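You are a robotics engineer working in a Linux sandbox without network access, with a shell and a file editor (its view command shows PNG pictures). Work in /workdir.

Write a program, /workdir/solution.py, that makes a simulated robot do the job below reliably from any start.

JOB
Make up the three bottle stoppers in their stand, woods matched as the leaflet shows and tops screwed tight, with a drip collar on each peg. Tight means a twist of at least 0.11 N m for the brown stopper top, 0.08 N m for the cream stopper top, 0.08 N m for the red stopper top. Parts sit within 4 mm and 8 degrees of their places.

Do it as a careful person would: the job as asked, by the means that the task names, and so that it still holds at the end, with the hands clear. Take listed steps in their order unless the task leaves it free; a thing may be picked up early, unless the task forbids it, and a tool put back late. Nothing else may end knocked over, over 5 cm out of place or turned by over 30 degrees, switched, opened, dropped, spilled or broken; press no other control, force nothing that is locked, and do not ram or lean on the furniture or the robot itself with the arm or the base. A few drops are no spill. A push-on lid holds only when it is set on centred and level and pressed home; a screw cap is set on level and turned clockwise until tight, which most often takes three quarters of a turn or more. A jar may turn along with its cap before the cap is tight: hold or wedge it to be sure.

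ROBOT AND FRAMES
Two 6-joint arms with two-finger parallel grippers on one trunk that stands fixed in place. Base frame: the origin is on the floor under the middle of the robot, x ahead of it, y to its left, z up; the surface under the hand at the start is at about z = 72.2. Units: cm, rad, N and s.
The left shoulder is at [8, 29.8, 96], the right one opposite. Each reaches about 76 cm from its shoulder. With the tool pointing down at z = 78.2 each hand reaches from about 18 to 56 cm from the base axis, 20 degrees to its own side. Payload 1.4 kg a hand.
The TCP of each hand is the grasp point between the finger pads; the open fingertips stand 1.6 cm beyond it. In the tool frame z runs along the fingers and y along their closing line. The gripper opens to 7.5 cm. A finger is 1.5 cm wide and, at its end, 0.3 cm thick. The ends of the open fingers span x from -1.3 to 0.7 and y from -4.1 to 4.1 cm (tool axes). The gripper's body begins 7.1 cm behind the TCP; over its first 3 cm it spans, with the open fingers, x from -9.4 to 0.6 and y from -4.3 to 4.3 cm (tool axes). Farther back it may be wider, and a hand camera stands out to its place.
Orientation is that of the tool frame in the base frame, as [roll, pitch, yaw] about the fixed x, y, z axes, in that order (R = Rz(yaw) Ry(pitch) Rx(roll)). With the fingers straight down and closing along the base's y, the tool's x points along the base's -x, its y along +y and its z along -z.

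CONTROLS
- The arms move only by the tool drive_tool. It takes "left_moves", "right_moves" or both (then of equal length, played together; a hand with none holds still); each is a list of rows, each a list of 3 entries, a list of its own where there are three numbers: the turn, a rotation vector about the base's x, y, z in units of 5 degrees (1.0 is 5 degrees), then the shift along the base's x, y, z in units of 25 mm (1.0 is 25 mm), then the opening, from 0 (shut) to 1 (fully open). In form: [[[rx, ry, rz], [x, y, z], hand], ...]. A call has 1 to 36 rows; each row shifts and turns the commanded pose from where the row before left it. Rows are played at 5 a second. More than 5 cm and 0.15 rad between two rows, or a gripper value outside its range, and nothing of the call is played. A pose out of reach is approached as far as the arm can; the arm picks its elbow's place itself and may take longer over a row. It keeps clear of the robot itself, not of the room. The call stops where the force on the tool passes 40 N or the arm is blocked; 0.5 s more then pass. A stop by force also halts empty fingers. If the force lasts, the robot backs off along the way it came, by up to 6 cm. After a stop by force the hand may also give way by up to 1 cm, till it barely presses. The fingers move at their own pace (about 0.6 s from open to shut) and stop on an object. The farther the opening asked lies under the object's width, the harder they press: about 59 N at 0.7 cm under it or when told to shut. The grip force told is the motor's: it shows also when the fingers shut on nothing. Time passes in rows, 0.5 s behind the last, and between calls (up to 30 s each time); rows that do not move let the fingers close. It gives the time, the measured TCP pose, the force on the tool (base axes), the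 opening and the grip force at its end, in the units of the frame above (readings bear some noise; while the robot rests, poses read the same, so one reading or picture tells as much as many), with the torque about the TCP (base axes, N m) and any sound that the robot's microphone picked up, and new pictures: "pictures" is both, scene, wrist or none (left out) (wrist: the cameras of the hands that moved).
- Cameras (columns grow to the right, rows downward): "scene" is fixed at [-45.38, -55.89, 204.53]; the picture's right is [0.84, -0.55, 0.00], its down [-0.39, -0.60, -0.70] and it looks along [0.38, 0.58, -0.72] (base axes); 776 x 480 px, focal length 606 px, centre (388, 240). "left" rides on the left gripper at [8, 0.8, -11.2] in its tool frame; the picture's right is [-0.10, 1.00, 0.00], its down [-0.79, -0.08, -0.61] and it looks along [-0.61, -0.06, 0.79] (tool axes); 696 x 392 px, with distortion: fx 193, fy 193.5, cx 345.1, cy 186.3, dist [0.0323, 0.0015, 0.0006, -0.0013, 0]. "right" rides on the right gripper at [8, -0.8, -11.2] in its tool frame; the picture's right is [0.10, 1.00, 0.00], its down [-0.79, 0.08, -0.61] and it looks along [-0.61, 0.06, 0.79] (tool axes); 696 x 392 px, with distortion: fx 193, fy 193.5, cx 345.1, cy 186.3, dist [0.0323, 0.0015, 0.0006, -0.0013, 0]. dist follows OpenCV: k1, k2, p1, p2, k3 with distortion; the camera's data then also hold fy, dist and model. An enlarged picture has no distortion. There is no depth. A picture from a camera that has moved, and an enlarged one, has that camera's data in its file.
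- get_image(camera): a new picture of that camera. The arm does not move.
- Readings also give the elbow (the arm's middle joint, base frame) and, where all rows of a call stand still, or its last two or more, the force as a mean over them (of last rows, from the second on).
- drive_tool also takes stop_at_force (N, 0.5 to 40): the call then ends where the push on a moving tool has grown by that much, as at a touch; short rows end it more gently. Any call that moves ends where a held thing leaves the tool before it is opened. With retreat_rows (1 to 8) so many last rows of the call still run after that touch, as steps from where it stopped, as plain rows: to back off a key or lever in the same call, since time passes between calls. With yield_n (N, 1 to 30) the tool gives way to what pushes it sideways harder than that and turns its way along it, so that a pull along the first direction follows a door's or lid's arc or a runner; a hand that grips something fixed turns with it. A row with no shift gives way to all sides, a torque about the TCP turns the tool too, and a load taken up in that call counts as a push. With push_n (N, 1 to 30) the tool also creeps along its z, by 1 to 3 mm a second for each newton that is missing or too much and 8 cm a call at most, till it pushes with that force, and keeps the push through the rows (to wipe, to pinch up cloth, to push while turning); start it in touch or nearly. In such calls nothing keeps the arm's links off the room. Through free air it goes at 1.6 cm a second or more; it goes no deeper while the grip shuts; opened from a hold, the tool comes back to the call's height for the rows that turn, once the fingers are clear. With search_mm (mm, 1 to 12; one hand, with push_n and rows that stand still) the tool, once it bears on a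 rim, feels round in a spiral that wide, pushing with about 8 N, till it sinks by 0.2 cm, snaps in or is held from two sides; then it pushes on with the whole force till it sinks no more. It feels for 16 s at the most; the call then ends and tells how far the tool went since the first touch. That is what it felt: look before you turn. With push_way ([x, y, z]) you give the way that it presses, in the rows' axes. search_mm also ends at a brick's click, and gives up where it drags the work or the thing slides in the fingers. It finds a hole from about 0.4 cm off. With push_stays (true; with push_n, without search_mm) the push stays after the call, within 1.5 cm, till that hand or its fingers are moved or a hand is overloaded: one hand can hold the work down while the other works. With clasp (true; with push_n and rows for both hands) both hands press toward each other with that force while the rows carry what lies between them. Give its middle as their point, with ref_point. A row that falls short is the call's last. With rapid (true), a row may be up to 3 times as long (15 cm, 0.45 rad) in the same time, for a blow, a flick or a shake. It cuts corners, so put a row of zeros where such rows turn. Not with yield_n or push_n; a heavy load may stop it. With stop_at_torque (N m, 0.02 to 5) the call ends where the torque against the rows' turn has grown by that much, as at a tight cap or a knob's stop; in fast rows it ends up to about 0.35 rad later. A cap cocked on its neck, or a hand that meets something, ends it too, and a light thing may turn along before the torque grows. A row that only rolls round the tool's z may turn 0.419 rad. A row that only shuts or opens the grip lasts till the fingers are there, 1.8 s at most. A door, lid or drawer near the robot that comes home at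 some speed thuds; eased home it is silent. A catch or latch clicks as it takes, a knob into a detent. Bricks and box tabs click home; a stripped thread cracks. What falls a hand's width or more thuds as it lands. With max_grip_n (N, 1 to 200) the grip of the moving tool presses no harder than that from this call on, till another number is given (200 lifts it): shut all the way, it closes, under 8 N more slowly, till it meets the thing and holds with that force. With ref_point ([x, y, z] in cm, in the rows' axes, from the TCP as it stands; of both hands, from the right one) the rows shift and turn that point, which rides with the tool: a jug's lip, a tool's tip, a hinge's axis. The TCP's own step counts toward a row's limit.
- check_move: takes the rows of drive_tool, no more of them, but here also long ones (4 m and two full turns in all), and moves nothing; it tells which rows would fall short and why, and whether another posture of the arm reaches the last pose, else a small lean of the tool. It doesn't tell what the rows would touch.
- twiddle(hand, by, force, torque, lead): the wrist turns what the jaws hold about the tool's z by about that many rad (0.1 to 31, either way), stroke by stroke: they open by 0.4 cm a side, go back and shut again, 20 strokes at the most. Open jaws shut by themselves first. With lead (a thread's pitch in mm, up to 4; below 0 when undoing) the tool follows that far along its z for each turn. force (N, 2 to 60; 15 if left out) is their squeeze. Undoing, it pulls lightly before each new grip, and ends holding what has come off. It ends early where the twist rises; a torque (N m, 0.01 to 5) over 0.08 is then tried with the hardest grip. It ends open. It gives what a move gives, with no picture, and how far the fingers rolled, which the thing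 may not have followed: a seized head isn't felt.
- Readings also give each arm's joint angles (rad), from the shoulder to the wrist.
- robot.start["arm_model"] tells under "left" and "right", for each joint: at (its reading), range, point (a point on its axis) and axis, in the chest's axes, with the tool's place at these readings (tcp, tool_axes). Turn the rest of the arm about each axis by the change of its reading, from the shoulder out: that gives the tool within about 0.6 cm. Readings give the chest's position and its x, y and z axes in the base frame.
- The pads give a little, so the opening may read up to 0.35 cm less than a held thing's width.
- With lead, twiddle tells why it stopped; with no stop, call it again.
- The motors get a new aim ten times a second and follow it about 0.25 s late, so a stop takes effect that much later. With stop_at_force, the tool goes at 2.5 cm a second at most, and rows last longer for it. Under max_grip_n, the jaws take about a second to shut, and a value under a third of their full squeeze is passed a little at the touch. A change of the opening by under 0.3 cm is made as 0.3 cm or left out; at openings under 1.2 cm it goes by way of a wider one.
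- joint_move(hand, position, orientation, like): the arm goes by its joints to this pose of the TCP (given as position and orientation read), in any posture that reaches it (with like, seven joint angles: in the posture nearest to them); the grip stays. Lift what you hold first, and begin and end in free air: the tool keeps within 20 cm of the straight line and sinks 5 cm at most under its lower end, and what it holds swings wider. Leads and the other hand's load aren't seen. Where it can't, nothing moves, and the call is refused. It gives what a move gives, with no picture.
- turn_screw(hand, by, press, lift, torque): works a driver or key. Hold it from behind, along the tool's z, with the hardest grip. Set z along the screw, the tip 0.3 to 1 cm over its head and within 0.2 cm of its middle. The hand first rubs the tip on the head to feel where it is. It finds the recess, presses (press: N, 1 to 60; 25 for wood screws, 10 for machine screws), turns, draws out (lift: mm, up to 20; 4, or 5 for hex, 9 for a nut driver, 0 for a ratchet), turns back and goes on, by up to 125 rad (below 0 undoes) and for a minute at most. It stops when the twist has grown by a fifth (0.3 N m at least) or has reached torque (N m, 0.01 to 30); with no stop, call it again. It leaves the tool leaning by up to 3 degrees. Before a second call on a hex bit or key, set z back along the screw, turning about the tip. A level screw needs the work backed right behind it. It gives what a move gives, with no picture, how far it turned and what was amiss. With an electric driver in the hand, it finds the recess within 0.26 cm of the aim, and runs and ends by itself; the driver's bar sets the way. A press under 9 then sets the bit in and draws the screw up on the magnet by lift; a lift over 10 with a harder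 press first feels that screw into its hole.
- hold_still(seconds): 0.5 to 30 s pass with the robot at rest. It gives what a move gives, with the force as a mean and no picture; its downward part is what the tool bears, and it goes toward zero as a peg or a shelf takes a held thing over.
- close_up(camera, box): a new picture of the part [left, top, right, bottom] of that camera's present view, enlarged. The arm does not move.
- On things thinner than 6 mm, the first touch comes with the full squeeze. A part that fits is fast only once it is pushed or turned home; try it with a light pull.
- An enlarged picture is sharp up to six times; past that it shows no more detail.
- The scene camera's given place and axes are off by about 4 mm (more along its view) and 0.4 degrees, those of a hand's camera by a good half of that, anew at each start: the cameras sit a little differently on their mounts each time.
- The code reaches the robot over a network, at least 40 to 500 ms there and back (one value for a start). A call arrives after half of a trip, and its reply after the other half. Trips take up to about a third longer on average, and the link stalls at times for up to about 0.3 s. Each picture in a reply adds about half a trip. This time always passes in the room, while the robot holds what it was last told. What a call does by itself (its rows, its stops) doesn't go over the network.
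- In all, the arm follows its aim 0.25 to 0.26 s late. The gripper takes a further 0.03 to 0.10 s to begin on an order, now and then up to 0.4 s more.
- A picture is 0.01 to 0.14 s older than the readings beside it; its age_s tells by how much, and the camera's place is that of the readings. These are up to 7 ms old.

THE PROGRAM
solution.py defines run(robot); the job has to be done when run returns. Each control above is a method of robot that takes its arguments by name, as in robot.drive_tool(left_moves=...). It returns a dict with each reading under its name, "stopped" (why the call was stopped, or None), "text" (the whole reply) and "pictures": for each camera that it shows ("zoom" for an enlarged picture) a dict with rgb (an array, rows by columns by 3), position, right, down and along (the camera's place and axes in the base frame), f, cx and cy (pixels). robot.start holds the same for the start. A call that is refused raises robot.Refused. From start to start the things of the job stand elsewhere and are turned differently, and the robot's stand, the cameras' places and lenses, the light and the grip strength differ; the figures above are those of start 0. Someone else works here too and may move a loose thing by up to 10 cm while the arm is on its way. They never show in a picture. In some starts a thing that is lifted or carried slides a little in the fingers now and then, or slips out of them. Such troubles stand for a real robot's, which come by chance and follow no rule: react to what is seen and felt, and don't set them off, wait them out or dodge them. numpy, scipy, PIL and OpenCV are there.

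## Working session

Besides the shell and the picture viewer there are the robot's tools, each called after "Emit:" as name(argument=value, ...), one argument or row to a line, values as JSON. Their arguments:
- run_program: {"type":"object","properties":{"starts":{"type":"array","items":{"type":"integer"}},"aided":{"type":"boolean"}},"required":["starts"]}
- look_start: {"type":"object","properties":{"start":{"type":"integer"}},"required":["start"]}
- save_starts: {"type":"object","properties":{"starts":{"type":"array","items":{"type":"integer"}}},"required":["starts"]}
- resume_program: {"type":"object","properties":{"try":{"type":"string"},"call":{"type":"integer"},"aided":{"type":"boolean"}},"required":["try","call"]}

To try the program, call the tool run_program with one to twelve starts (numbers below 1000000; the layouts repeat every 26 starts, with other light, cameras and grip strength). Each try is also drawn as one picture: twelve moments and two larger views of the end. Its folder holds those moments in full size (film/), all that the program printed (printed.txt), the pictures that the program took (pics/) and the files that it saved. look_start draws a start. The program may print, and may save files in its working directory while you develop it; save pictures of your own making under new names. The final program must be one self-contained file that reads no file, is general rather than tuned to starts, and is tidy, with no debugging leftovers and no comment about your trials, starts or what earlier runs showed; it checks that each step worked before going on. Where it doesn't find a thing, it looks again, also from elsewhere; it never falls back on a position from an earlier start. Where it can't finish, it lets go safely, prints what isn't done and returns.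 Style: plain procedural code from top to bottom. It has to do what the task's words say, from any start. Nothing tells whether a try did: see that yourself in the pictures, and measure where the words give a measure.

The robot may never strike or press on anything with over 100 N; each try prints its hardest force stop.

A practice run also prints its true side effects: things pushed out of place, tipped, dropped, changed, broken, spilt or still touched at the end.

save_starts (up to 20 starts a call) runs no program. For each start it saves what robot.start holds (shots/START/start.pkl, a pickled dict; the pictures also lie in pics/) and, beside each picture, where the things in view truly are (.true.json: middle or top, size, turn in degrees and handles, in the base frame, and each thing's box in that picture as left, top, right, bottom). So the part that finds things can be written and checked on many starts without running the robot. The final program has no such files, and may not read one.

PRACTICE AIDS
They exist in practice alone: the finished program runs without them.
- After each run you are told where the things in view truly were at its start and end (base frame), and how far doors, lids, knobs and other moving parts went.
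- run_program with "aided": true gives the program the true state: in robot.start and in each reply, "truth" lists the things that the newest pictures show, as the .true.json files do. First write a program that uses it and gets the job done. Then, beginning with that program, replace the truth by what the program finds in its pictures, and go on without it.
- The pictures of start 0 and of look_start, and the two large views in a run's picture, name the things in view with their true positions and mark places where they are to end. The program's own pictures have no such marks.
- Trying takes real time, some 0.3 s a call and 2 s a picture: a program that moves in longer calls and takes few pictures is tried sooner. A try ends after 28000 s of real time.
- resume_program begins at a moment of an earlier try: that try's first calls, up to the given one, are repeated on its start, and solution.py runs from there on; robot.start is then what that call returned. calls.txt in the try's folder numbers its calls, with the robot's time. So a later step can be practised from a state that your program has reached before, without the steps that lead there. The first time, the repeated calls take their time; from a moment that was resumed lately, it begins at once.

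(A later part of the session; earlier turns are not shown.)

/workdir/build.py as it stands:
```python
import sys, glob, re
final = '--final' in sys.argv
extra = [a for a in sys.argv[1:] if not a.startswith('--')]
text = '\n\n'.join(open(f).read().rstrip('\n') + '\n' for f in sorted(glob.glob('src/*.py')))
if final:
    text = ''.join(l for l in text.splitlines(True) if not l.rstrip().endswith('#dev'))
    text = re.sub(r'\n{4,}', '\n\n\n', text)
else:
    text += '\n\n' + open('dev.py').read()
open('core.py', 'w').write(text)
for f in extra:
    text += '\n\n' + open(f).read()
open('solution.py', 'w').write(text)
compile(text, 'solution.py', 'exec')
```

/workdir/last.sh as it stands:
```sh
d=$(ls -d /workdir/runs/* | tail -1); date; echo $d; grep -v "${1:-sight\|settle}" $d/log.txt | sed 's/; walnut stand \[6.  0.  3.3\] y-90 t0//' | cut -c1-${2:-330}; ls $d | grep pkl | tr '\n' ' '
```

```bash
cd /workdir; sh last.sh
```

```text
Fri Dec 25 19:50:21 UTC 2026
/workdir/runs/015_start2
[275 0s] begin tcp [ 5.92 -6.01  9.87] w 3.26 cream ring [ 6.  -5.9  6.4] y-138 t0; steel cone [ 6.  -5.9  4.4] y44 t0; red top [ 6.  -5.9  9. ] y-141 t0; walnut stand [ 6.  -0.1  3.3] y-90 t0
[278 413s] F 3 [0.9  0.2  5.2  0.06 0.06 0.03] tz 0.03 tcp [ 5.93 -5.97  9.81] w 3.26 cream ring [ 6.1 -5.8  6.4] y-149 t0; steel cone [ 6.1 -5.8  4.3] y33 t0; red top [ 6.1 -5.8  9. ] y-152 t0; walnut stand [ 6.  -0.1  3.3] y-90 t0
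[280 416s] F 3 [ 0.   -0.3   5.6   0.    0.04  0.05] tz 0.05 tcp [ 5.92 -6.01  9.81] w 3.23 cream ring [ 6.1 -5.8  6.4] y-161 t0; steel cone [ 6.1 -5.8  4.4] y21 t0; red top [ 6.1 -5.8  9.1] y-165 t0; walnut stand [ 6.  -0.1  3.3] y-90 t0
[284 422s] F 10 [-0.6  -0.5  11.6  -0.03 -0.05  0.12] tz 0.12 tcp [ 5.87 -6.02  9.66] w 3.23 cream ring [ 6.1 -5.8  6.4] y-170 t0; steel cone [ 6.1 -5.8  4.3] y11 t0; red top [ 6.1 -5.8  9. ] y-176 t0; walnut stand [ 6.  -0.1  3.3] y-90 t0
[286 425s] F 10 [-1.3  -0.1  10.5  -0.02 -0.02  0.11] tz 0.11 tcp [ 5.83 -6.05  9.67] w 3.23 cream ring [ 6.1 -5.9  6.4] y179 t0; steel cone [ 6.1 -5.8  4.3] y0 t0; red top [ 6.1 -5.8  9. ] y172 t0; walnut stand [ 6.  -0.1  3.3] y-90 t0
[290 432s] F 20 [-1.   -0.7  20.7   0.02 -0.01  0.15] tz 0.15 tcp [ 5.62 -5.99  9.39] w 3.23 cream ring [ 6.1 -5.8  6.4] y170 t0; steel cone [ 6.1 -5.8  4.3] y-8 t0; red top [ 6.1 -5.8  9. ] y160 t0; walnut stand [ 6.  -0.1  3.3] y-90 t0
[292 435s] F 20 [-1.5   0.2  21.2   0.09 -0.05  0.11] tz 0.11 tcp [ 5.63 -6.03  9.38] w 3.23 cream ring [ 6.1 -5.8  6.4] y159 t0; steel cone [ 6.1 -5.8  4.3] y-20 t0; red top [ 6.1 -5.8  9. ] y148 t0; walnut stand [ 6.  -0.1  3.3] y-90 t0
[296 445s] F 30 [ 2.3   1.2  17.6   0.12 -0.22  0.08] tz 0.08 tcp [ 4.55 -6.39  5.69] w 2.98 cream ring [ 6.  -6.1  6.4] y145 t0; steel cone [ 5.9 -6.1  4.3] y-33 t0; red top [ 5.9 -6.1  9. ] y135 t0; walnut stand [ 6.  -0.2  3.3] y-90 t0
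[298 448s] F 30 [ 1.1  -0.3  18.5   0.19 -0.19  0.13] tz 0.14 tcp [ 4.58 -6.13  5.75] w 2.98 cream ring [ 6.  -6.1  6.4] y133 t0; steel cone [ 6.  -6.1  4.3] y-45 t0; red top [ 5.9 -6.1  9. ] y123 t0; walnut stand [ 6.  -0.2  3.3] y-90 t0
[300 451s] end tcp [ 5.18 -5.95  6.18] w 2.98 cream ring [ 6.  -6.1  6.4] y133 t1; steel cone [ 6.  -6.1  4.4] y-45 t1; red top [ 6.  -6.   9.1] y123 t1; walnut stand [ 6.  -0.2  3.3] y-90 t0
[305 461s] shown tcp [-6.08 -7.22 27.48] w 2.98 cream ring [-5.8 -7.4 26.7] y20 t88; steel cone [-6.3 -5.4 26.7] y-159 t88; red top [-5.  -9.9 26.9] y19 t88; walnut stand [ 5.9 -0.3  3.3] y-90 t0
[306 461s] cone expected [-6.39 -5.5  26.59]
[309 471s] before tcp [-8.29  2.9  26.44] w 4.99 cream ring [-5.8 -7.4 26.7] y20 t88; steel cone [-6.3 -5.4 26.7] y-159 t88; red top [-5.  -9.9 26.9] y19 t88; walnut stand [ 5.9 -0.3  3.3] y-90 t0
[316 476s] at tcp [-6.41 -4.85 26.62] w 4.99 cream ring [-5.8 -7.4 26.7] y20 t88; steel cone [-6.3 -5.4 26.7] y-159 t88; red top [-5.1 -9.9 26.9] y19 t88; walnut stand [ 5.9 -0.3  3.3] y-90 t0
[319 482s] gripped tcp [-6.35 -4.82 26.61] w 4.1 cream ring [-5.8 -7.4 26.7] y20 t88; steel cone [-6.3 -5.4 26.7] y-159 t88; red top [-5.1 -9.9 26.9] y19 t88; walnut stand [ 5.9 -0.3  3.3] y-90 t0
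[321 483s] 4 J7 -2.06 right turned 1.69 tq -27.25 15.53 w 4.1 2.94
[322 485s] 8 J7 -4.81 right turned 4.15 tq -53.81 40.07 w 4.1 2.94
[323 486s] 12 J7 -7.91 right turned 6.67 tq -82.05 59.85 w 4.1 2.94
[324 487s] 16 J7 -11.97 right turned 7.56 tq -66.0 73.74 w 4.0 2.94
[325 489s] 20 J7 -14.9 right turned 8.69 tq -98.32 83.22 w 3.94 2.94
[326 490s] 24 J7 -17.99 right turned 10.23 tq -112.94 97.29 w 3.9 2.94
[327 491s] 28 J7 -21.31 right turned 11.63 tq -124.79 109.74 w 3.9 2.94
[328 493s] 32 J7 -24.47 right turned 13.14 tq -146.02 126.82 w 3.9 2.94
[329 494s] 36 J7 -27.39 right turned 14.96 tq -163.58 141.11 w 3.9 2.94
[330 495s] 40 J7 -30.77 right turned 16.22 tq -179.07 152.45 w 3.9 2.94
[331 497s] 44 J7 -33.69 right turned 18.33 tq -200.02 175.95 w 3.9 2.94
[332 498s] 48 J7 -36.9 right turned 19.54 tq -207.3 188.23 w 3.9 2.94
[333 500s] 52 J7 -40.91 right turned 20.46 tq -218.68 198.17 w 3.94 2.94
[334 501s] 56 J7 -46.07 right turned 20.65 tq -201.37 201.02 w 3.97 2.94
[335 502s] 60 J7 -50.76 right turned 19.26 tq -188.3 185.52 w 3.94 2.94
[336 504s] 64 J7 -52.31 right turned 20.68 tq -224.31 206.42 w 3.94 2.94
[337 505s] 68 J7 -54.72 right turned 23.01 tq -262.64 224.81 w 3.94 2.94
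[338 506s] 72 J7 -58.21 right turned 24.64 tq -267.91 242.82 w 3.94 2.94
[339 508s] 76 J7 -75.97 right turned 1.43 tq -22.0 21.19 w 0.29 2.98
[340 509s] 80 J7 -79.98 right turned 0.84 tq -12.83 19.47 w 0.29 2.98
[341 510s] 84 J7 -84.4 right turned 0.65 tq -8.12 16.86 w 0.26 2.98
[342 512s] 88 J7 -88.18 right turned 0.59 tq -10.93 19.22 w 0.26 2.98
[343 512s] after tcp [-3.83 -3.07 27.07] w 0.26 cream ring [-6.5 -7.9 26.6] y5 t97; steel cone [-7.1 -6.  26.9] y-178 t97; red top [ -5.6 -10.4  26.4] y9 t97; walnut stand [ 5.9 -0.3  3.3] y-90 t0
meet_317.pkl 
```

```bash
cd /workdir
python build.py exp2.py
```

```text
(no output)
```

Emit:
run_program(
  starts=[10,12,14,17,18,19,20,22,23,24,25,15],
  aided=true,
)

```text
start 10: the program ran to its end; ended at 59 s after 34 calls; force stops 0; side effects: none; picture: runs/016_start10/film.png
truly, at the start (base frame, cm): steel stopper cone middle [28.0, 20.0, 77.3], turned -74.0 degrees; cream spacer ring middle [29.4, 30.0, 74.2], turned 1.0 degrees; steel stopper cone middle [63.5, 18.2, 73.4], turned -93.0 degrees; red spacer ring middle [38.1, 32.4, 74.2], turned 146.0 degrees; steel stopper cone middle [45.4, 30.8, 77.3], turned -51.0 degrees; brown spacer ring middle [42.9, 22.9, 74.2], turned 162.0 degrees; wide drip collar middle [59.2, -23.5, 74.2], turned 34.0 degrees; wide drip collar middle [32.3, -43.6, 74.4], turned 135.0 degrees; brown stopper top middle [28.5, -10.3, 75.1], turned 44.0 degrees; cream stopper top middle [33.2, -26.4, 75.1], turned -22.0 degrees; red stopper top middle [41.6, -24.3, 75.2], turned -126.0 degrees; stopper parts board middle [42.5, -6.0, 74.8], turned -90.0 degrees; walnut stopper stand middle [48.5, -6.0, 76.7], turned -90.0 degrees
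truly, at the end (base frame, cm): steel stopper cone middle [28.0, 20.0, 77.3], turned -74.0 degrees; cream spacer ring middle [29.4, 30.0, 74.2], turned 1.0 degrees; red spacer ring middle [38.1, 32.4, 74.2], turned 146.0 degrees; steel stopper cone middle [45.4, 30.8, 77.3], turned -51.0 degrees; brown spacer ring middle [42.9, 22.9, 74.2], turned 162.0 degrees; wide drip collar middle [59.2, -23.5, 74.2], turned 34.0 degrees; wide drip collar middle [32.3, -43.6, 74.4], turned 135.0 degrees; brown stopper top middle [28.5, -10.3, 75.1], turned 44.0 degrees; cream stopper top middle [33.2, -26.4, 75.1], turned -22.0 degrees; red stopper top middle [41.6, -24.3, 75.2], turned -126.0 degrees; walnut stopper stand middle [48.5, -6.0, 76.7], turned -90.0 degrees; stopper parts board middle [42.5, -6.0, 74.8], turned -90.0 degrees

start 12: the program ran to its end; ended at 53 s after 34 calls; force stops 0; side effects: none; picture: runs/016_start12/film.png
truly, at the start (base frame, cm): steel stopper cone middle [46.6, 44.8, 77.3], turned -10.0 degrees; cream spacer ring middle [44.9, 35.0, 74.2], turned 80.0 degrees; steel stopper cone middle [56.4, 40.3, 77.3], turned 30.0 degrees; red spacer ring middle [54.3, 45.5, 74.2], turned -132.0 degrees; steel stopper cone middle [59.0, 34.8, 77.3], turned -18.0 degrees; brown spacer ring middle [50.0, 38.5, 74.2], turned 159.0 degrees; wide drip collar middle [49.6, -31.8, 74.1], turned -100.0 degrees; wide drip collar middle [64.3, -4.6, 74.1], turned -40.0 degrees; brown stopper top middle [49.7, -19.9, 75.1], turned 136.0 degrees; cream stopper top middle [38.3, 9.2, 75.1], turned 71.0 degrees; red stopper top middle [58.4, -28.9, 75.2], turned 104.0 degrees; stopper parts board middle [47.5, 9.0, 74.8], turned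 -90.0 degrees; walnut stopper stand middle [53.5, 9.0, 76.7], turned -90.0 degrees
truly, at the end (base frame, cm): steel stopper cone middle [46.6, 44.8, 77.3], turned -10.0 degrees; cream spacer ring middle [44.9, 35.0, 74.2], turned 80.0 degrees; steel stopper cone middle [56.4, 40.3, 77.3], turned 30.0 degrees; red spacer ring middle [54.3, 45.5, 74.2], turned -132.0 degrees; steel stopper cone middle [59.0, 34.8, 77.3], turned -18.0 degrees; brown spacer ring middle [50.0, 38.5, 74.2], turned 159.0 degrees; wide drip collar middle [49.6, -31.8, 74.1], turned -100.0 degrees; wide drip collar middle [64.3, -4.6, 74.1], turned -40.0 degrees; brown stopper top middle [49.7, -19.9, 75.1], turned 136.0 degrees; cream stopper top middle [38.3, 9.2, 75.1], turned 71.0 degrees; red stopper top middle [58.4, -28.9, 75.2], turned 104.0 degrees; walnut stopper stand middle [53.5, 9.0, 76.7], turned -90.0 degrees; stopper parts board middle [47.5, 9.0, 74.8], turned -90.0 degrees

start 14: the program ran to its end; ended at 67 s after 34 calls; force stops 0; side effects: none; picture: runs/016_start14/film.png
truly, at the start (base frame, cm): steel stopper cone middle [49.0, 28.0, 77.3], turned 70.0 degrees; cream spacer ring middle [49.1, 22.6, 74.2], turned -108.0 degrees; steel stopper cone middle [36.6, 30.8, 77.3], turned -114.0 degrees; red spacer ring middle [58.1, 23.5, 74.2], turned -80.0 degrees; steel stopper cone middle [40.8, 20.5, 77.3], turned 32.0 degrees; brown spacer ring middle [34.8, 18.8, 74.2], turned 121.0 degrees; wide drip collar middle [36.1, -28.9, 74.4], turned 27.0 degrees; wide drip collar middle [32.0, -18.0, 74.4], turned -91.0 degrees; brown stopper top middle [66.5, -1.5, 73.9], turned -8.0 degrees; cream stopper top middle [51.0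, -31.0, 75.1], turned -132.0 degrees; red stopper top middle [52.6, -39.0, 75.2], turned 66.0 degrees; stopper parts board middle [47.5, -6.0, 74.8], turned -90.0 degrees; walnut stopper stand middle [53.5, -6.0, 76.7], turned -90.0 degrees
truly, at the end (base frame, cm): steel stopper cone middle [49.0, 28.0, 77.3], turned 70.0 degrees; cream spacer ring middle [49.1, 22.6, 74.2], turned -108.0 degrees; steel stopper cone middle [36.6, 30.8, 77.3], turned -114.0 degrees; red spacer ring middle [58.1, 23.5, 74.2], turned -80.0 degrees; steel stopper cone middle [40.8, 20.5, 77.3], turned 32.0 degrees; brown spacer ring middle [34.8, 18.8, 74.2], turned 121.0 degrees; wide drip collar middle [36.1, -28.9, 74.4], turned 27.0 degrees; wide drip collar middle [32.0, -18.0, 74.4], turned -91.0 degrees; brown stopper top middle [66.5, -1.5, 73.9], turned -8.0 degrees; cream stopper top middle [51.0, -31.0, 75.1], turned -132.0 degrees; red stopper top middle [52.6, -39.0, 75.2], turned 66.0 degrees; walnut stopper stand middle [53.5, -6.0, 76.7], turned -90.0 degrees; stopper parts board middle [47.5, -6.0, 74.8], turned -90.0 degrees; plywood offcut middle [-14.8, 60.0, 74.9], turned 3.0 degrees

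start 17: the program ran to its end; ended at 55 s after 34 calls; force stops 0; side effects: none; picture: runs/016_start17/film.png
truly, at the start (base frame, cm): steel stopper cone middle [55.1, 31.3, 77.3], turned -92.0 degrees; cream spacer ring middle [64.3, 23.0, 73.8], turned -60.0 degrees; steel stopper cone middle [35.6, 42.7, 77.3], turned -170.0 degrees; red spacer ring middle [42.8, 30.0, 74.2], turned 81.0 degrees; steel stopper cone middle [67.5, 32.2, 73.4], turned -86.0 degrees; brown spacer ring middle [54.5, 40.8, 74.2], turned -49.0 degrees; wide drip collar middle [30.6, -15.2, 74.1], turned 18.0 degrees; wide drip collar middle [55.1, -33.6, 74.4], turned 70.0 degrees; brown stopper top middle [33.8, -4.1, 75.1], turned -89.0 degrees; cream stopper top middle [54.3, -19.7, 75.1], turned -145.0 degrees; red stopper top middle [39.9, -35.7, 75.2], turned 41.0 degrees
truly, at the end (base frame, cm): steel stopper cone middle [55.1, 31.3, 77.3], turned -92.0 degrees; cream spacer ring middle [64.3, 23.0, 73.8], turned -60.0 degrees; steel stopper cone middle [35.6, 42.7, 77.3], turned -170.0 degrees; red spacer ring middle [42.8, 30.0, 74.2], turned 81.0 degrees; steel stopper cone middle [67.5, 32.2, 73.4], turned -86.0 degrees; brown spacer ring middle [54.5, 40.8, 74.2], turned -49.0 degrees; wide drip collar middle [30.6, -15.2, 74.1], turned 18.0 degrees; wide drip collar middle [55.1, -33.6, 74.4], turned 70.0 degrees; brown stopper top middle [33.8, -4.1, 75.1], turned -89.0 degrees; cream stopper top middle [54.3, -19.7, 75.1], turned -145.0 degrees; red stopper top middle [39.9, -35.7, 75.2], turned 41.0 degrees; walnut stopper stand middle [53.5, 4.0, 76.7], turned -90.0 degrees; stopper parts board middle [47.5, 4.0, 74.8], turned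 -90.0 degrees

start 18: the program ran to its end; ended at 57 s after 34 calls; force stops 0; side effects: none; picture: runs/016_start18/film.png
truly, at the start (base frame, cm): steel stopper cone middle [58.0, 30.3, 77.3], turned 140.0 degrees; cream spacer ring middle [29.6, 38.7, 74.2], turned 16.0 degrees; steel stopper cone middle [49.7, 21.0, 75.5], turned -129.0 degrees; red spacer ring middle [47.2, 38.1, 74.2], turned -166.0 degrees; steel stopper cone middle [57.6, 38.7, 74.6], turned 27.0 degrees; brown spacer ring middle [49.4, 32.6, 74.2], turned -9.0 degrees; wide drip collar middle [56.8, -4.5, 74.4], turned -5.0 degrees; wide drip collar middle [37.5, -32.8, 74.4], turned 21.0 degrees; brown stopper top middle [53.1, -16.6, 75.1], turned -117.0 degrees; cream stopper top middle [30.0, 4.1, 75.1], turned -119.0 degrees; red stopper top middle [36.3, -0.5, 75.2], turned -30.0 degrees; stopper parts board middle [42.5, 4.0, 74.8], turned -90.0 degrees; walnut stopper stand middle [48.5, 3.9, 76.7], turned -90.0 degrees
truly, at the end (base frame, cm): steel stopper cone middle [58.0, 30.3, 77.3], turned 140.0 degrees; cream spacer ring middle [29.6, 38.7, 74.2], turned 16.0 degrees; steel stopper cone middle [49.7, 21.0, 75.5], turned -129.0 degrees; red spacer ring middle [47.2, 38.1, 74.2], turned -166.0 degrees; steel stopper cone middle [57.6, 38.7, 74.6], turned 27.0 degrees; brown spacer ring middle [49.4, 32.6, 74.2], turned -9.0 degrees; wide drip collar middle [56.8, -4.5, 74.4], turned -5.0 degrees; wide drip collar middle [37.5, -32.8, 74.4], turned 21.0 degrees; brown stopper top middle [53.1, -16.6, 75.1], turned -117.0 degrees; cream stopper top middle [30.0, 4.1, 75.1], turned -119.0 degrees; red stopper top middle [36.3, -0.5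, 75.2], turned -30.0 degrees; walnut stopper stand middle [48.5, 3.9, 76.7], turned -90.0 degrees; stopper parts board middle [42.5, 4.0, 74.8], turned -90.0 degrees

start 19: the program ran to its end; ended at 54 s after 34 calls; force stops 0; side effects: none; picture: runs/016_start19/film.png
truly, at the start (base frame, cm): steel stopper cone middle [34.0, 37.0, 77.3], turned 159.0 degrees; cream spacer ring middle [47.4, 35.8, 74.2], turned 1.0 degrees; steel stopper cone middle [35.9, 21.6, 77.3], turned 59.0 degrees; red spacer ring middle [54.7, 36.2, 74.2], turned 89.0 degrees; steel stopper cone middle [56.7, 25.6, 77.3], turned -59.0 degrees; brown spacer ring middle [65.3, 22.9, 73.7], turned -81.0 degrees; wide drip collar middle [40.3, -40.2, 74.4], turned -46.0 degrees; wide drip collar middle [64.4, -23.2, 74.1], turned 155.0 degrees; brown stopper top middle [53.2, -26.5, 75.1], turned 99.0 degrees; cream stopper top middle [60.9, -16.4, 75.1], turned 100.0 degrees; red stopper top middle [44.2, -29.3, 75.2], turned -57.0 degrees
truly, at the end (base frame, cm): steel stopper cone middle [34.0, 37.0, 77.3], turned 159.0 degrees; cream spacer ring middle [47.4, 35.8, 74.2], turned 1.0 degrees; steel stopper cone middle [35.9, 21.6, 77.3], turned 59.0 degrees; red spacer ring middle [54.7, 36.2, 74.2], turned 89.0 degrees; steel stopper cone middle [56.7, 25.6, 77.3], turned -59.0 degrees; brown spacer ring middle [65.3, 22.9, 73.7], turned -81.0 degrees; wide drip collar middle [40.3, -40.2, 74.4], turned -46.0 degrees; wide drip collar middle [64.4, -23.2, 74.1], turned 155.0 degrees; brown stopper top middle [53.2, -26.5, 75.1], turned 99.0 degrees; cream stopper top middle [60.9, -16.4, 75.1], turned 100.0 degrees; red stopper top middle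 [44.2, -29.3, 75.2], turned -57.0 degrees; walnut stopper stand middle [53.5, -1.0, 76.7], turned -90.0 degrees; stopper parts board middle [47.5, -1.0, 74.8], turned -90.0 degrees

start 20: the program ran to its end; ended at 73 s after 34 calls; force stops 0; side effects: none; picture: runs/016_start20/film.png
truly, at the start (base frame, cm): steel stopper cone middle [32.7, 46.1, 77.3], turned 58.0 degrees; cream spacer ring middle [43.1, 37.3, 74.2], turned -35.0 degrees; steel stopper cone middle [28.0, 38.8, 77.3], turned -166.0 degrees; red spacer ring middle [49.3, 36.6, 74.2], turned 146.0 degrees; steel stopper cone middle [43.5, 47.9, 77.3], turned -147.0 degrees; brown spacer ring middle [57.8, 35.5, 74.2], turned -111.0 degrees; wide drip collar middle [49.3, -21.0, 74.4], turned -97.0 degrees; wide drip collar middle [37.3, -14.5, 74.4], turned 28.0 degrees; brown stopper top middle [53.3, -11.9, 75.1], turned 25.0 degrees; cream stopper top middle [63.6, 2.3, 73.8], turned 157.0 degrees; red stopper top middle [57.8, -4.6, 75.2], turned 16.0 degrees; stopper parts board middle [42.5, 9.0, 74.8], turned -90.0 degrees; walnut stopper stand middle [48.5, 9.0, 76.7], turned -90.0 degrees
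truly, at the end (base frame, cm): steel stopper cone middle [32.7, 46.1, 77.3], turned 58.0 degrees; cream spacer ring middle [43.1, 37.3, 74.2], turned -35.0 degrees; steel stopper cone middle [28.0, 38.8, 77.3], turned -166.0 degrees; red spacer ring middle [49.3, 36.6, 74.2], turned 146.0 degrees; steel stopper cone middle [43.5, 47.9, 77.3], turned -147.0 degrees; wide drip collar middle [49.3, -21.0, 74.4], turned -97.0 degrees; wide drip collar middle [37.3, -14.5, 74.4], turned 28.0 degrees; brown stopper top middle [53.3, -11.9, 75.1], turned 25.0 degrees; cream stopper top middle [63.6, 2.3, 73.8], turned 157.0 degrees; red stopper top middle [57.8, -4.6, 75.2], turned 16.0 degrees; walnut stopper stand middle [48.5, 9.0, 76.7], turned -90.0 degrees; stopper parts board middle [42.5, 9.0, 74.8], turned -90.0 degrees

start 22: the program ran to its end; ended at 58 s after 34 calls; force stops 0; side effects: none; picture: runs/016_start22/film.png
truly, at the start (base frame, cm): steel stopper cone middle [32.3, 28.9, 77.3], turned 25.0 degrees; cream spacer ring middle [47.3, 39.0, 74.2], turned 23.0 degrees; steel stopper cone middle [48.1, 29.9, 77.3], turned -177.0 degrees; red spacer ring middle [36.2, 38.3, 74.2], turned -90.0 degrees; steel stopper cone middle [48.1, 23.1, 77.3], turned -95.0 degrees; brown spacer ring middle [39.5, 31.8, 74.2], turned -123.0 degrees; wide drip collar middle [38.7, -32.9, 74.4], turned -148.0 degrees; wide drip collar middle [41.9, 3.3, 74.4], turned -125.0 degrees; brown stopper top middle [45.6, -19.2, 75.1], turned 54.0 degrees; cream stopper top middle [34.1, -2.8, 75.1], turned -38.0 degrees; red stopper top middle [72.3, -20.8, 73.9], turned -96.0 degrees; stopper parts board middle [47.5, 4.0, 74.8], turned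 -90.0 degrees; walnut stopper stand middle [53.5, 4.0, 76.7], turned -90.0 degrees
truly, at the end (base frame, cm): steel stopper cone middle [32.3, 28.9, 77.3], turned 25.0 degrees; cream spacer ring middle [47.3, 39.0, 74.2], turned 23.0 degrees; steel stopper cone middle [48.1, 29.9, 77.3], turned -177.0 degrees; red spacer ring middle [36.2, 38.3, 74.2], turned -90.0 degrees; steel stopper cone middle [48.1, 23.1, 77.3], turned -95.0 degrees; brown spacer ring middle [39.5, 31.8, 74.2], turned -123.0 degrees; wide drip collar middle [38.7, -32.9, 74.4], turned -148.0 degrees; wide drip collar middle [41.9, 3.3, 74.4], turned -125.0 degrees; brown stopper top middle [45.6, -19.2, 75.1], turned 54.0 degrees; cream stopper top middle [34.1, -2.8, 75.1], turned -38.0 degrees; red stopper top middle [72.3, -20.8, 73.9], turned -96.0 degrees; walnut stopper stand middle [53.5, 4.0, 76.7], turned -90.0 degrees; stopper parts board middle [47.5, 4.0, 74.8], turned -90.0 degrees

start 23: the program ran to its end; ended at 51 s after 34 calls; force stops 0; side effects: none; picture: runs/016_start23/film.png
truly, at the start (base frame, cm): steel stopper cone middle [62.6, 27.8, 77.3], turned 176.0 degrees; cream spacer ring middle [42.7, 42.6, 74.2], turned -67.0 degrees; steel stopper cone middle [32.7, 31.6, 77.3], turned 102.0 degrees; red spacer ring middle [47.6, 32.5, 74.2], turned 75.0 degrees; steel stopper cone middle [55.1, 32.0, 77.3], turned 26.0 degrees; brown spacer ring middle [39.2, 31.7, 74.2], turned -45.0 degrees; wide drip collar middle [32.0, 5.3, 74.4], turned 90.0 degrees; wide drip collar middle [63.2, -25.2, 74.4], turned -160.0 degrees; brown stopper top middle [41.6, 4.8, 75.1], turned 118.0 degrees; cream stopper top middle [51.6,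 -35.0, 75.1], turned -133.0 degrees; red stopper top middle [43.1, -37.9, 74.2], turned -178.0 degrees
truly, at the end (base frame, cm): steel stopper cone middle [62.6, 27.8, 77.3], turned 176.0 degrees; cream spacer ring middle [42.7, 42.6, 74.2], turned -67.0 degrees; steel stopper cone middle [32.7, 31.6, 77.3], turned 102.0 degrees; red spacer ring middle [47.6, 32.5, 74.2], turned 75.0 degrees; steel stopper cone middle [55.1, 32.0, 77.3], turned 26.0 degrees; brown spacer ring middle [39.2, 31.7, 74.2], turned -45.0 degrees; wide drip collar middle [32.0, 5.3, 74.4], turned 90.0 degrees; wide drip collar middle [63.2, -25.2, 74.4], turned -160.0 degrees; brown stopper top middle [41.6, 4.8, 75.1], turned 118.0 degrees; cream stopper top middle [51.6, -35.0, 75.1], turned -133.0 degrees; red stopper top middle [43.1, -37.9, 74.2], turned -178.0 degrees; walnut stopper stand middle [53.5, 4.0, 76.7], turned -90.0 degrees; stopper parts board middle [47.5, 4.0, 74.8], turned -90.0 degrees

start 24: the program ran to its end; ended at 65 s after 34 calls; force stops 0; side effects: none; picture: runs/016_start24/film.png
truly, at the start (base frame, cm): steel stopper cone middle [43.5, 37.9, 77.3], turned 75.0 degrees; cream spacer ring middle [50.8, 27.6, 74.2], turned 18.0 degrees; steel stopper cone middle [40.7, 25.5, 77.3], turned -47.0 degrees; red spacer ring middle [29.1, 34.6, 74.2], turned -93.0 degrees; steel stopper cone middle [61.6, 28.1, 73.4], turned 98.0 degrees; brown spacer ring middle [34.4, 34.8, 74.2], turned -149.0 degrees; wide drip collar middle [59.2, -24.7, 74.2], turned 107.0 degrees; wide drip collar middle [30.7, -31.7, 74.4], turned 105.0 degrees; brown stopper top middle [35.6, -49.5, 73.9], turned 106.0 degrees; cream stopper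 top middle [51.8, -34.5, 75.1], turned -147.0 degrees; red stopper top middle [38.9, -32.2, 75.2], turned 87.0 degrees
truly, at the end (base frame, cm): steel stopper cone middle [43.5, 37.9, 77.3], turned 75.0 degrees; cream spacer ring middle [50.8, 27.6, 74.2], turned 18.0 degrees; steel stopper cone middle [40.7, 25.5, 77.3], turned -47.0 degrees; red spacer ring middle [29.1, 34.6, 74.2], turned -93.0 degrees; steel stopper cone middle [61.6, 28.1, 73.4], turned 98.0 degrees; brown spacer ring middle [34.4, 34.8, 74.2], turned -149.0 degrees; wide drip collar middle [59.2, -24.7, 74.2], turned 107.0 degrees; wide drip collar middle [30.7, -31.7, 74.4], turned 105.0 degrees; brown stopper top middle [35.6, -49.5, 73.9], turned 106.0 degrees; cream stopper top middle [51.8, -34.5, 75.1], turned -147.0 degrees; red stopper top middle [38.9, -32.2, 75.2], turned 87.0 degrees; walnut stopper stand middle [48.5, -1.0, 76.7], turned -90.0 degrees; stopper parts board middle [42.5, -1.0, 74.8], turned -90.0 degrees

start 25: the program ran to its end; ended at 63 s after 34 calls; force stops 0; side effects: none; picture: runs/016_start25/film.png
truly, at the start (base frame, cm): steel stopper cone middle [53.0, 30.3, 77.3], turned 102.0 degrees; cream spacer ring middle [69.3, 20.6, 73.8], turned -73.0 degrees; steel stopper cone middle [40.0, 36.5, 77.3], turned 11.0 degrees; red spacer ring middle [51.7, 35.2, 74.2], turned -154.0 degrees; steel stopper cone middle [63.5, 24.4, 77.3], turned 140.0 degrees; brown spacer ring middle [43.5, 27.5, 74.2], turned -10.0 degrees; wide drip collar middle [58.5, -32.8, 74.4], turned -69.0 degrees; wide drip collar middle [47.0, -40.9, 74.4], turned 80.0 degrees; brown stopper top middle [47.3, -26.0, 75.1], turned -123.0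 degrees; cream stopper top middle [72.0, -12.5, 73.8], turned 14.0 degrees; red stopper top middle [39.4, -11.4, 75.2], turned -170.0 degrees; stopper parts board middle [52.5, -1.0, 74.8], turned -90.0 degrees; walnut stopper stand middle [58.5, -1.0, 76.7], turned -90.0 degrees
truly, at the end (base frame, cm): steel stopper cone middle [53.0, 30.3, 77.3], turned 102.0 degrees; cream spacer ring middle [69.3, 20.6, 73.8], turned -73.0 degrees; steel stopper cone middle [40.0, 36.5, 77.3], turned 11.0 degrees; red spacer ring middle [51.7, 35.2, 74.2], turned -154.0 degrees; steel stopper cone middle [63.5, 24.4, 77.3], turned 140.0 degrees; brown spacer ring middle [43.5, 27.5, 74.2], turned -10.0 degrees; wide drip collar middle [58.5, -32.8, 74.4], turned -69.0 degrees; wide drip collar middle [47.0, -40.9, 74.4], turned 80.0 degrees; brown stopper top middle [47.3, -26.0, 75.1], turned -123.0 degrees; cream stopper top middle [72.0, -12.5, 73.8], turned 14.0 degrees; red stopper top middle [39.4, -11.4, 75.2], turned -170.0 degrees; walnut stopper stand middle [58.5, -1.0, 76.7], turned -90.0 degrees; stopper parts board middle [52.5, -1.0, 74.8], turned -90.0 degrees; plywood offcut middle [-9.8, 65.0, 74.9], turned 3.0 degrees

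start 15: the program ran to its end; ended at 53 s after 34 calls; force stops 0; side effects: none; picture: runs/016_start15/film.png
truly, at the start (base frame, cm): steel stopper cone middle [34.0, 34.5, 77.3], turned 107.0 degrees; cream spacer ring middle [42.5, 32.9, 74.2], turned -116.0 degrees; steel stopper cone middle [64.1, 33.7, 76.1], turned 15.0 degrees; red spacer ring middle [35.7, 29.6, 74.2], turned -2.0 degrees; steel stopper cone middle [60.8, 24.0, 77.3], turned 34.0 degrees; brown spacer ring middle [38.8, 42.2, 74.2], turned -170.0 degrees; wide drip collar middle [31.6, -19.3, 74.4], turned -70.0 degrees; wide drip collar middle [60.9, -28.3, 74.4], turned -173.0 degrees; brown stopper top middle [37.6, -7.9, 75.1], turned 173.0 degrees; cream stopper top middle [55.3, -21.9, 75.1], turned 173.0 degrees; red stopper top middle [44.7, 10.8, 75.2], turned -109.0 degrees; stopper parts board middle [47.5, 4.0, 74.8], turned -90.0 degrees; walnut stopper stand middle [53.5, 4.0, 76.7], turned -90.0 degrees
truly, at the end (base frame, cm): steel stopper cone middle [34.0, 34.5, 77.3], turned 107.0 degrees; cream spacer ring middle [42.5, 32.9, 74.2], turned -116.0 degrees; steel stopper cone middle [64.1, 33.7, 76.1], turned 15.0 degrees; red spacer ring middle [35.7, 29.6, 74.2], turned -2.0 degrees; steel stopper cone middle [60.8, 24.0, 77.3], turned 34.0 degrees; brown spacer ring middle [38.8, 42.2, 74.2], turned -170.0 degrees; wide drip collar middle [31.6, -19.3, 74.4], turned -70.0 degrees; wide drip collar middle [60.9, -28.3, 74.4], turned -173.0 degrees; brown stopper top middle [37.6, -7.9, 75.1], turned 173.0 degrees; cream stopper top middle [55.3, -21.9, 75.1], turned 173.0 degrees; red stopper top middle [44.7, 10.8, 75.2],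 turned -109.0 degrees; walnut stopper stand middle [53.5, 4.0, 76.7], turned -90.0 degrees; stopper parts board middle [47.5, 4.0, 74.8], turned -90.0 degrees
```

```bash
cd /workdir; ls; ls src; wc -l src/*.py dev.py build.py
```

```text
ba.py
build.py
core.py
dev.py
errm.py
errm2.py
errm3.py
exp1.py
exp2.py
exp3.py
exp4.py
exp5.py
exp6.py
ident.py
kin0.py
last.sh
lib0.py
mont.py
pics
runs
shots
solution.py
src
start0
track.pkl
track0.py
track2.pkl
truth0.py
v
vis0.py
a_base.py
b_vision.py
d_motion.py
  305 src/a_base.py
  269 src/b_vision.py
  176 src/d_motion.py
   75 dev.py
   14 build.py
  839 total
```

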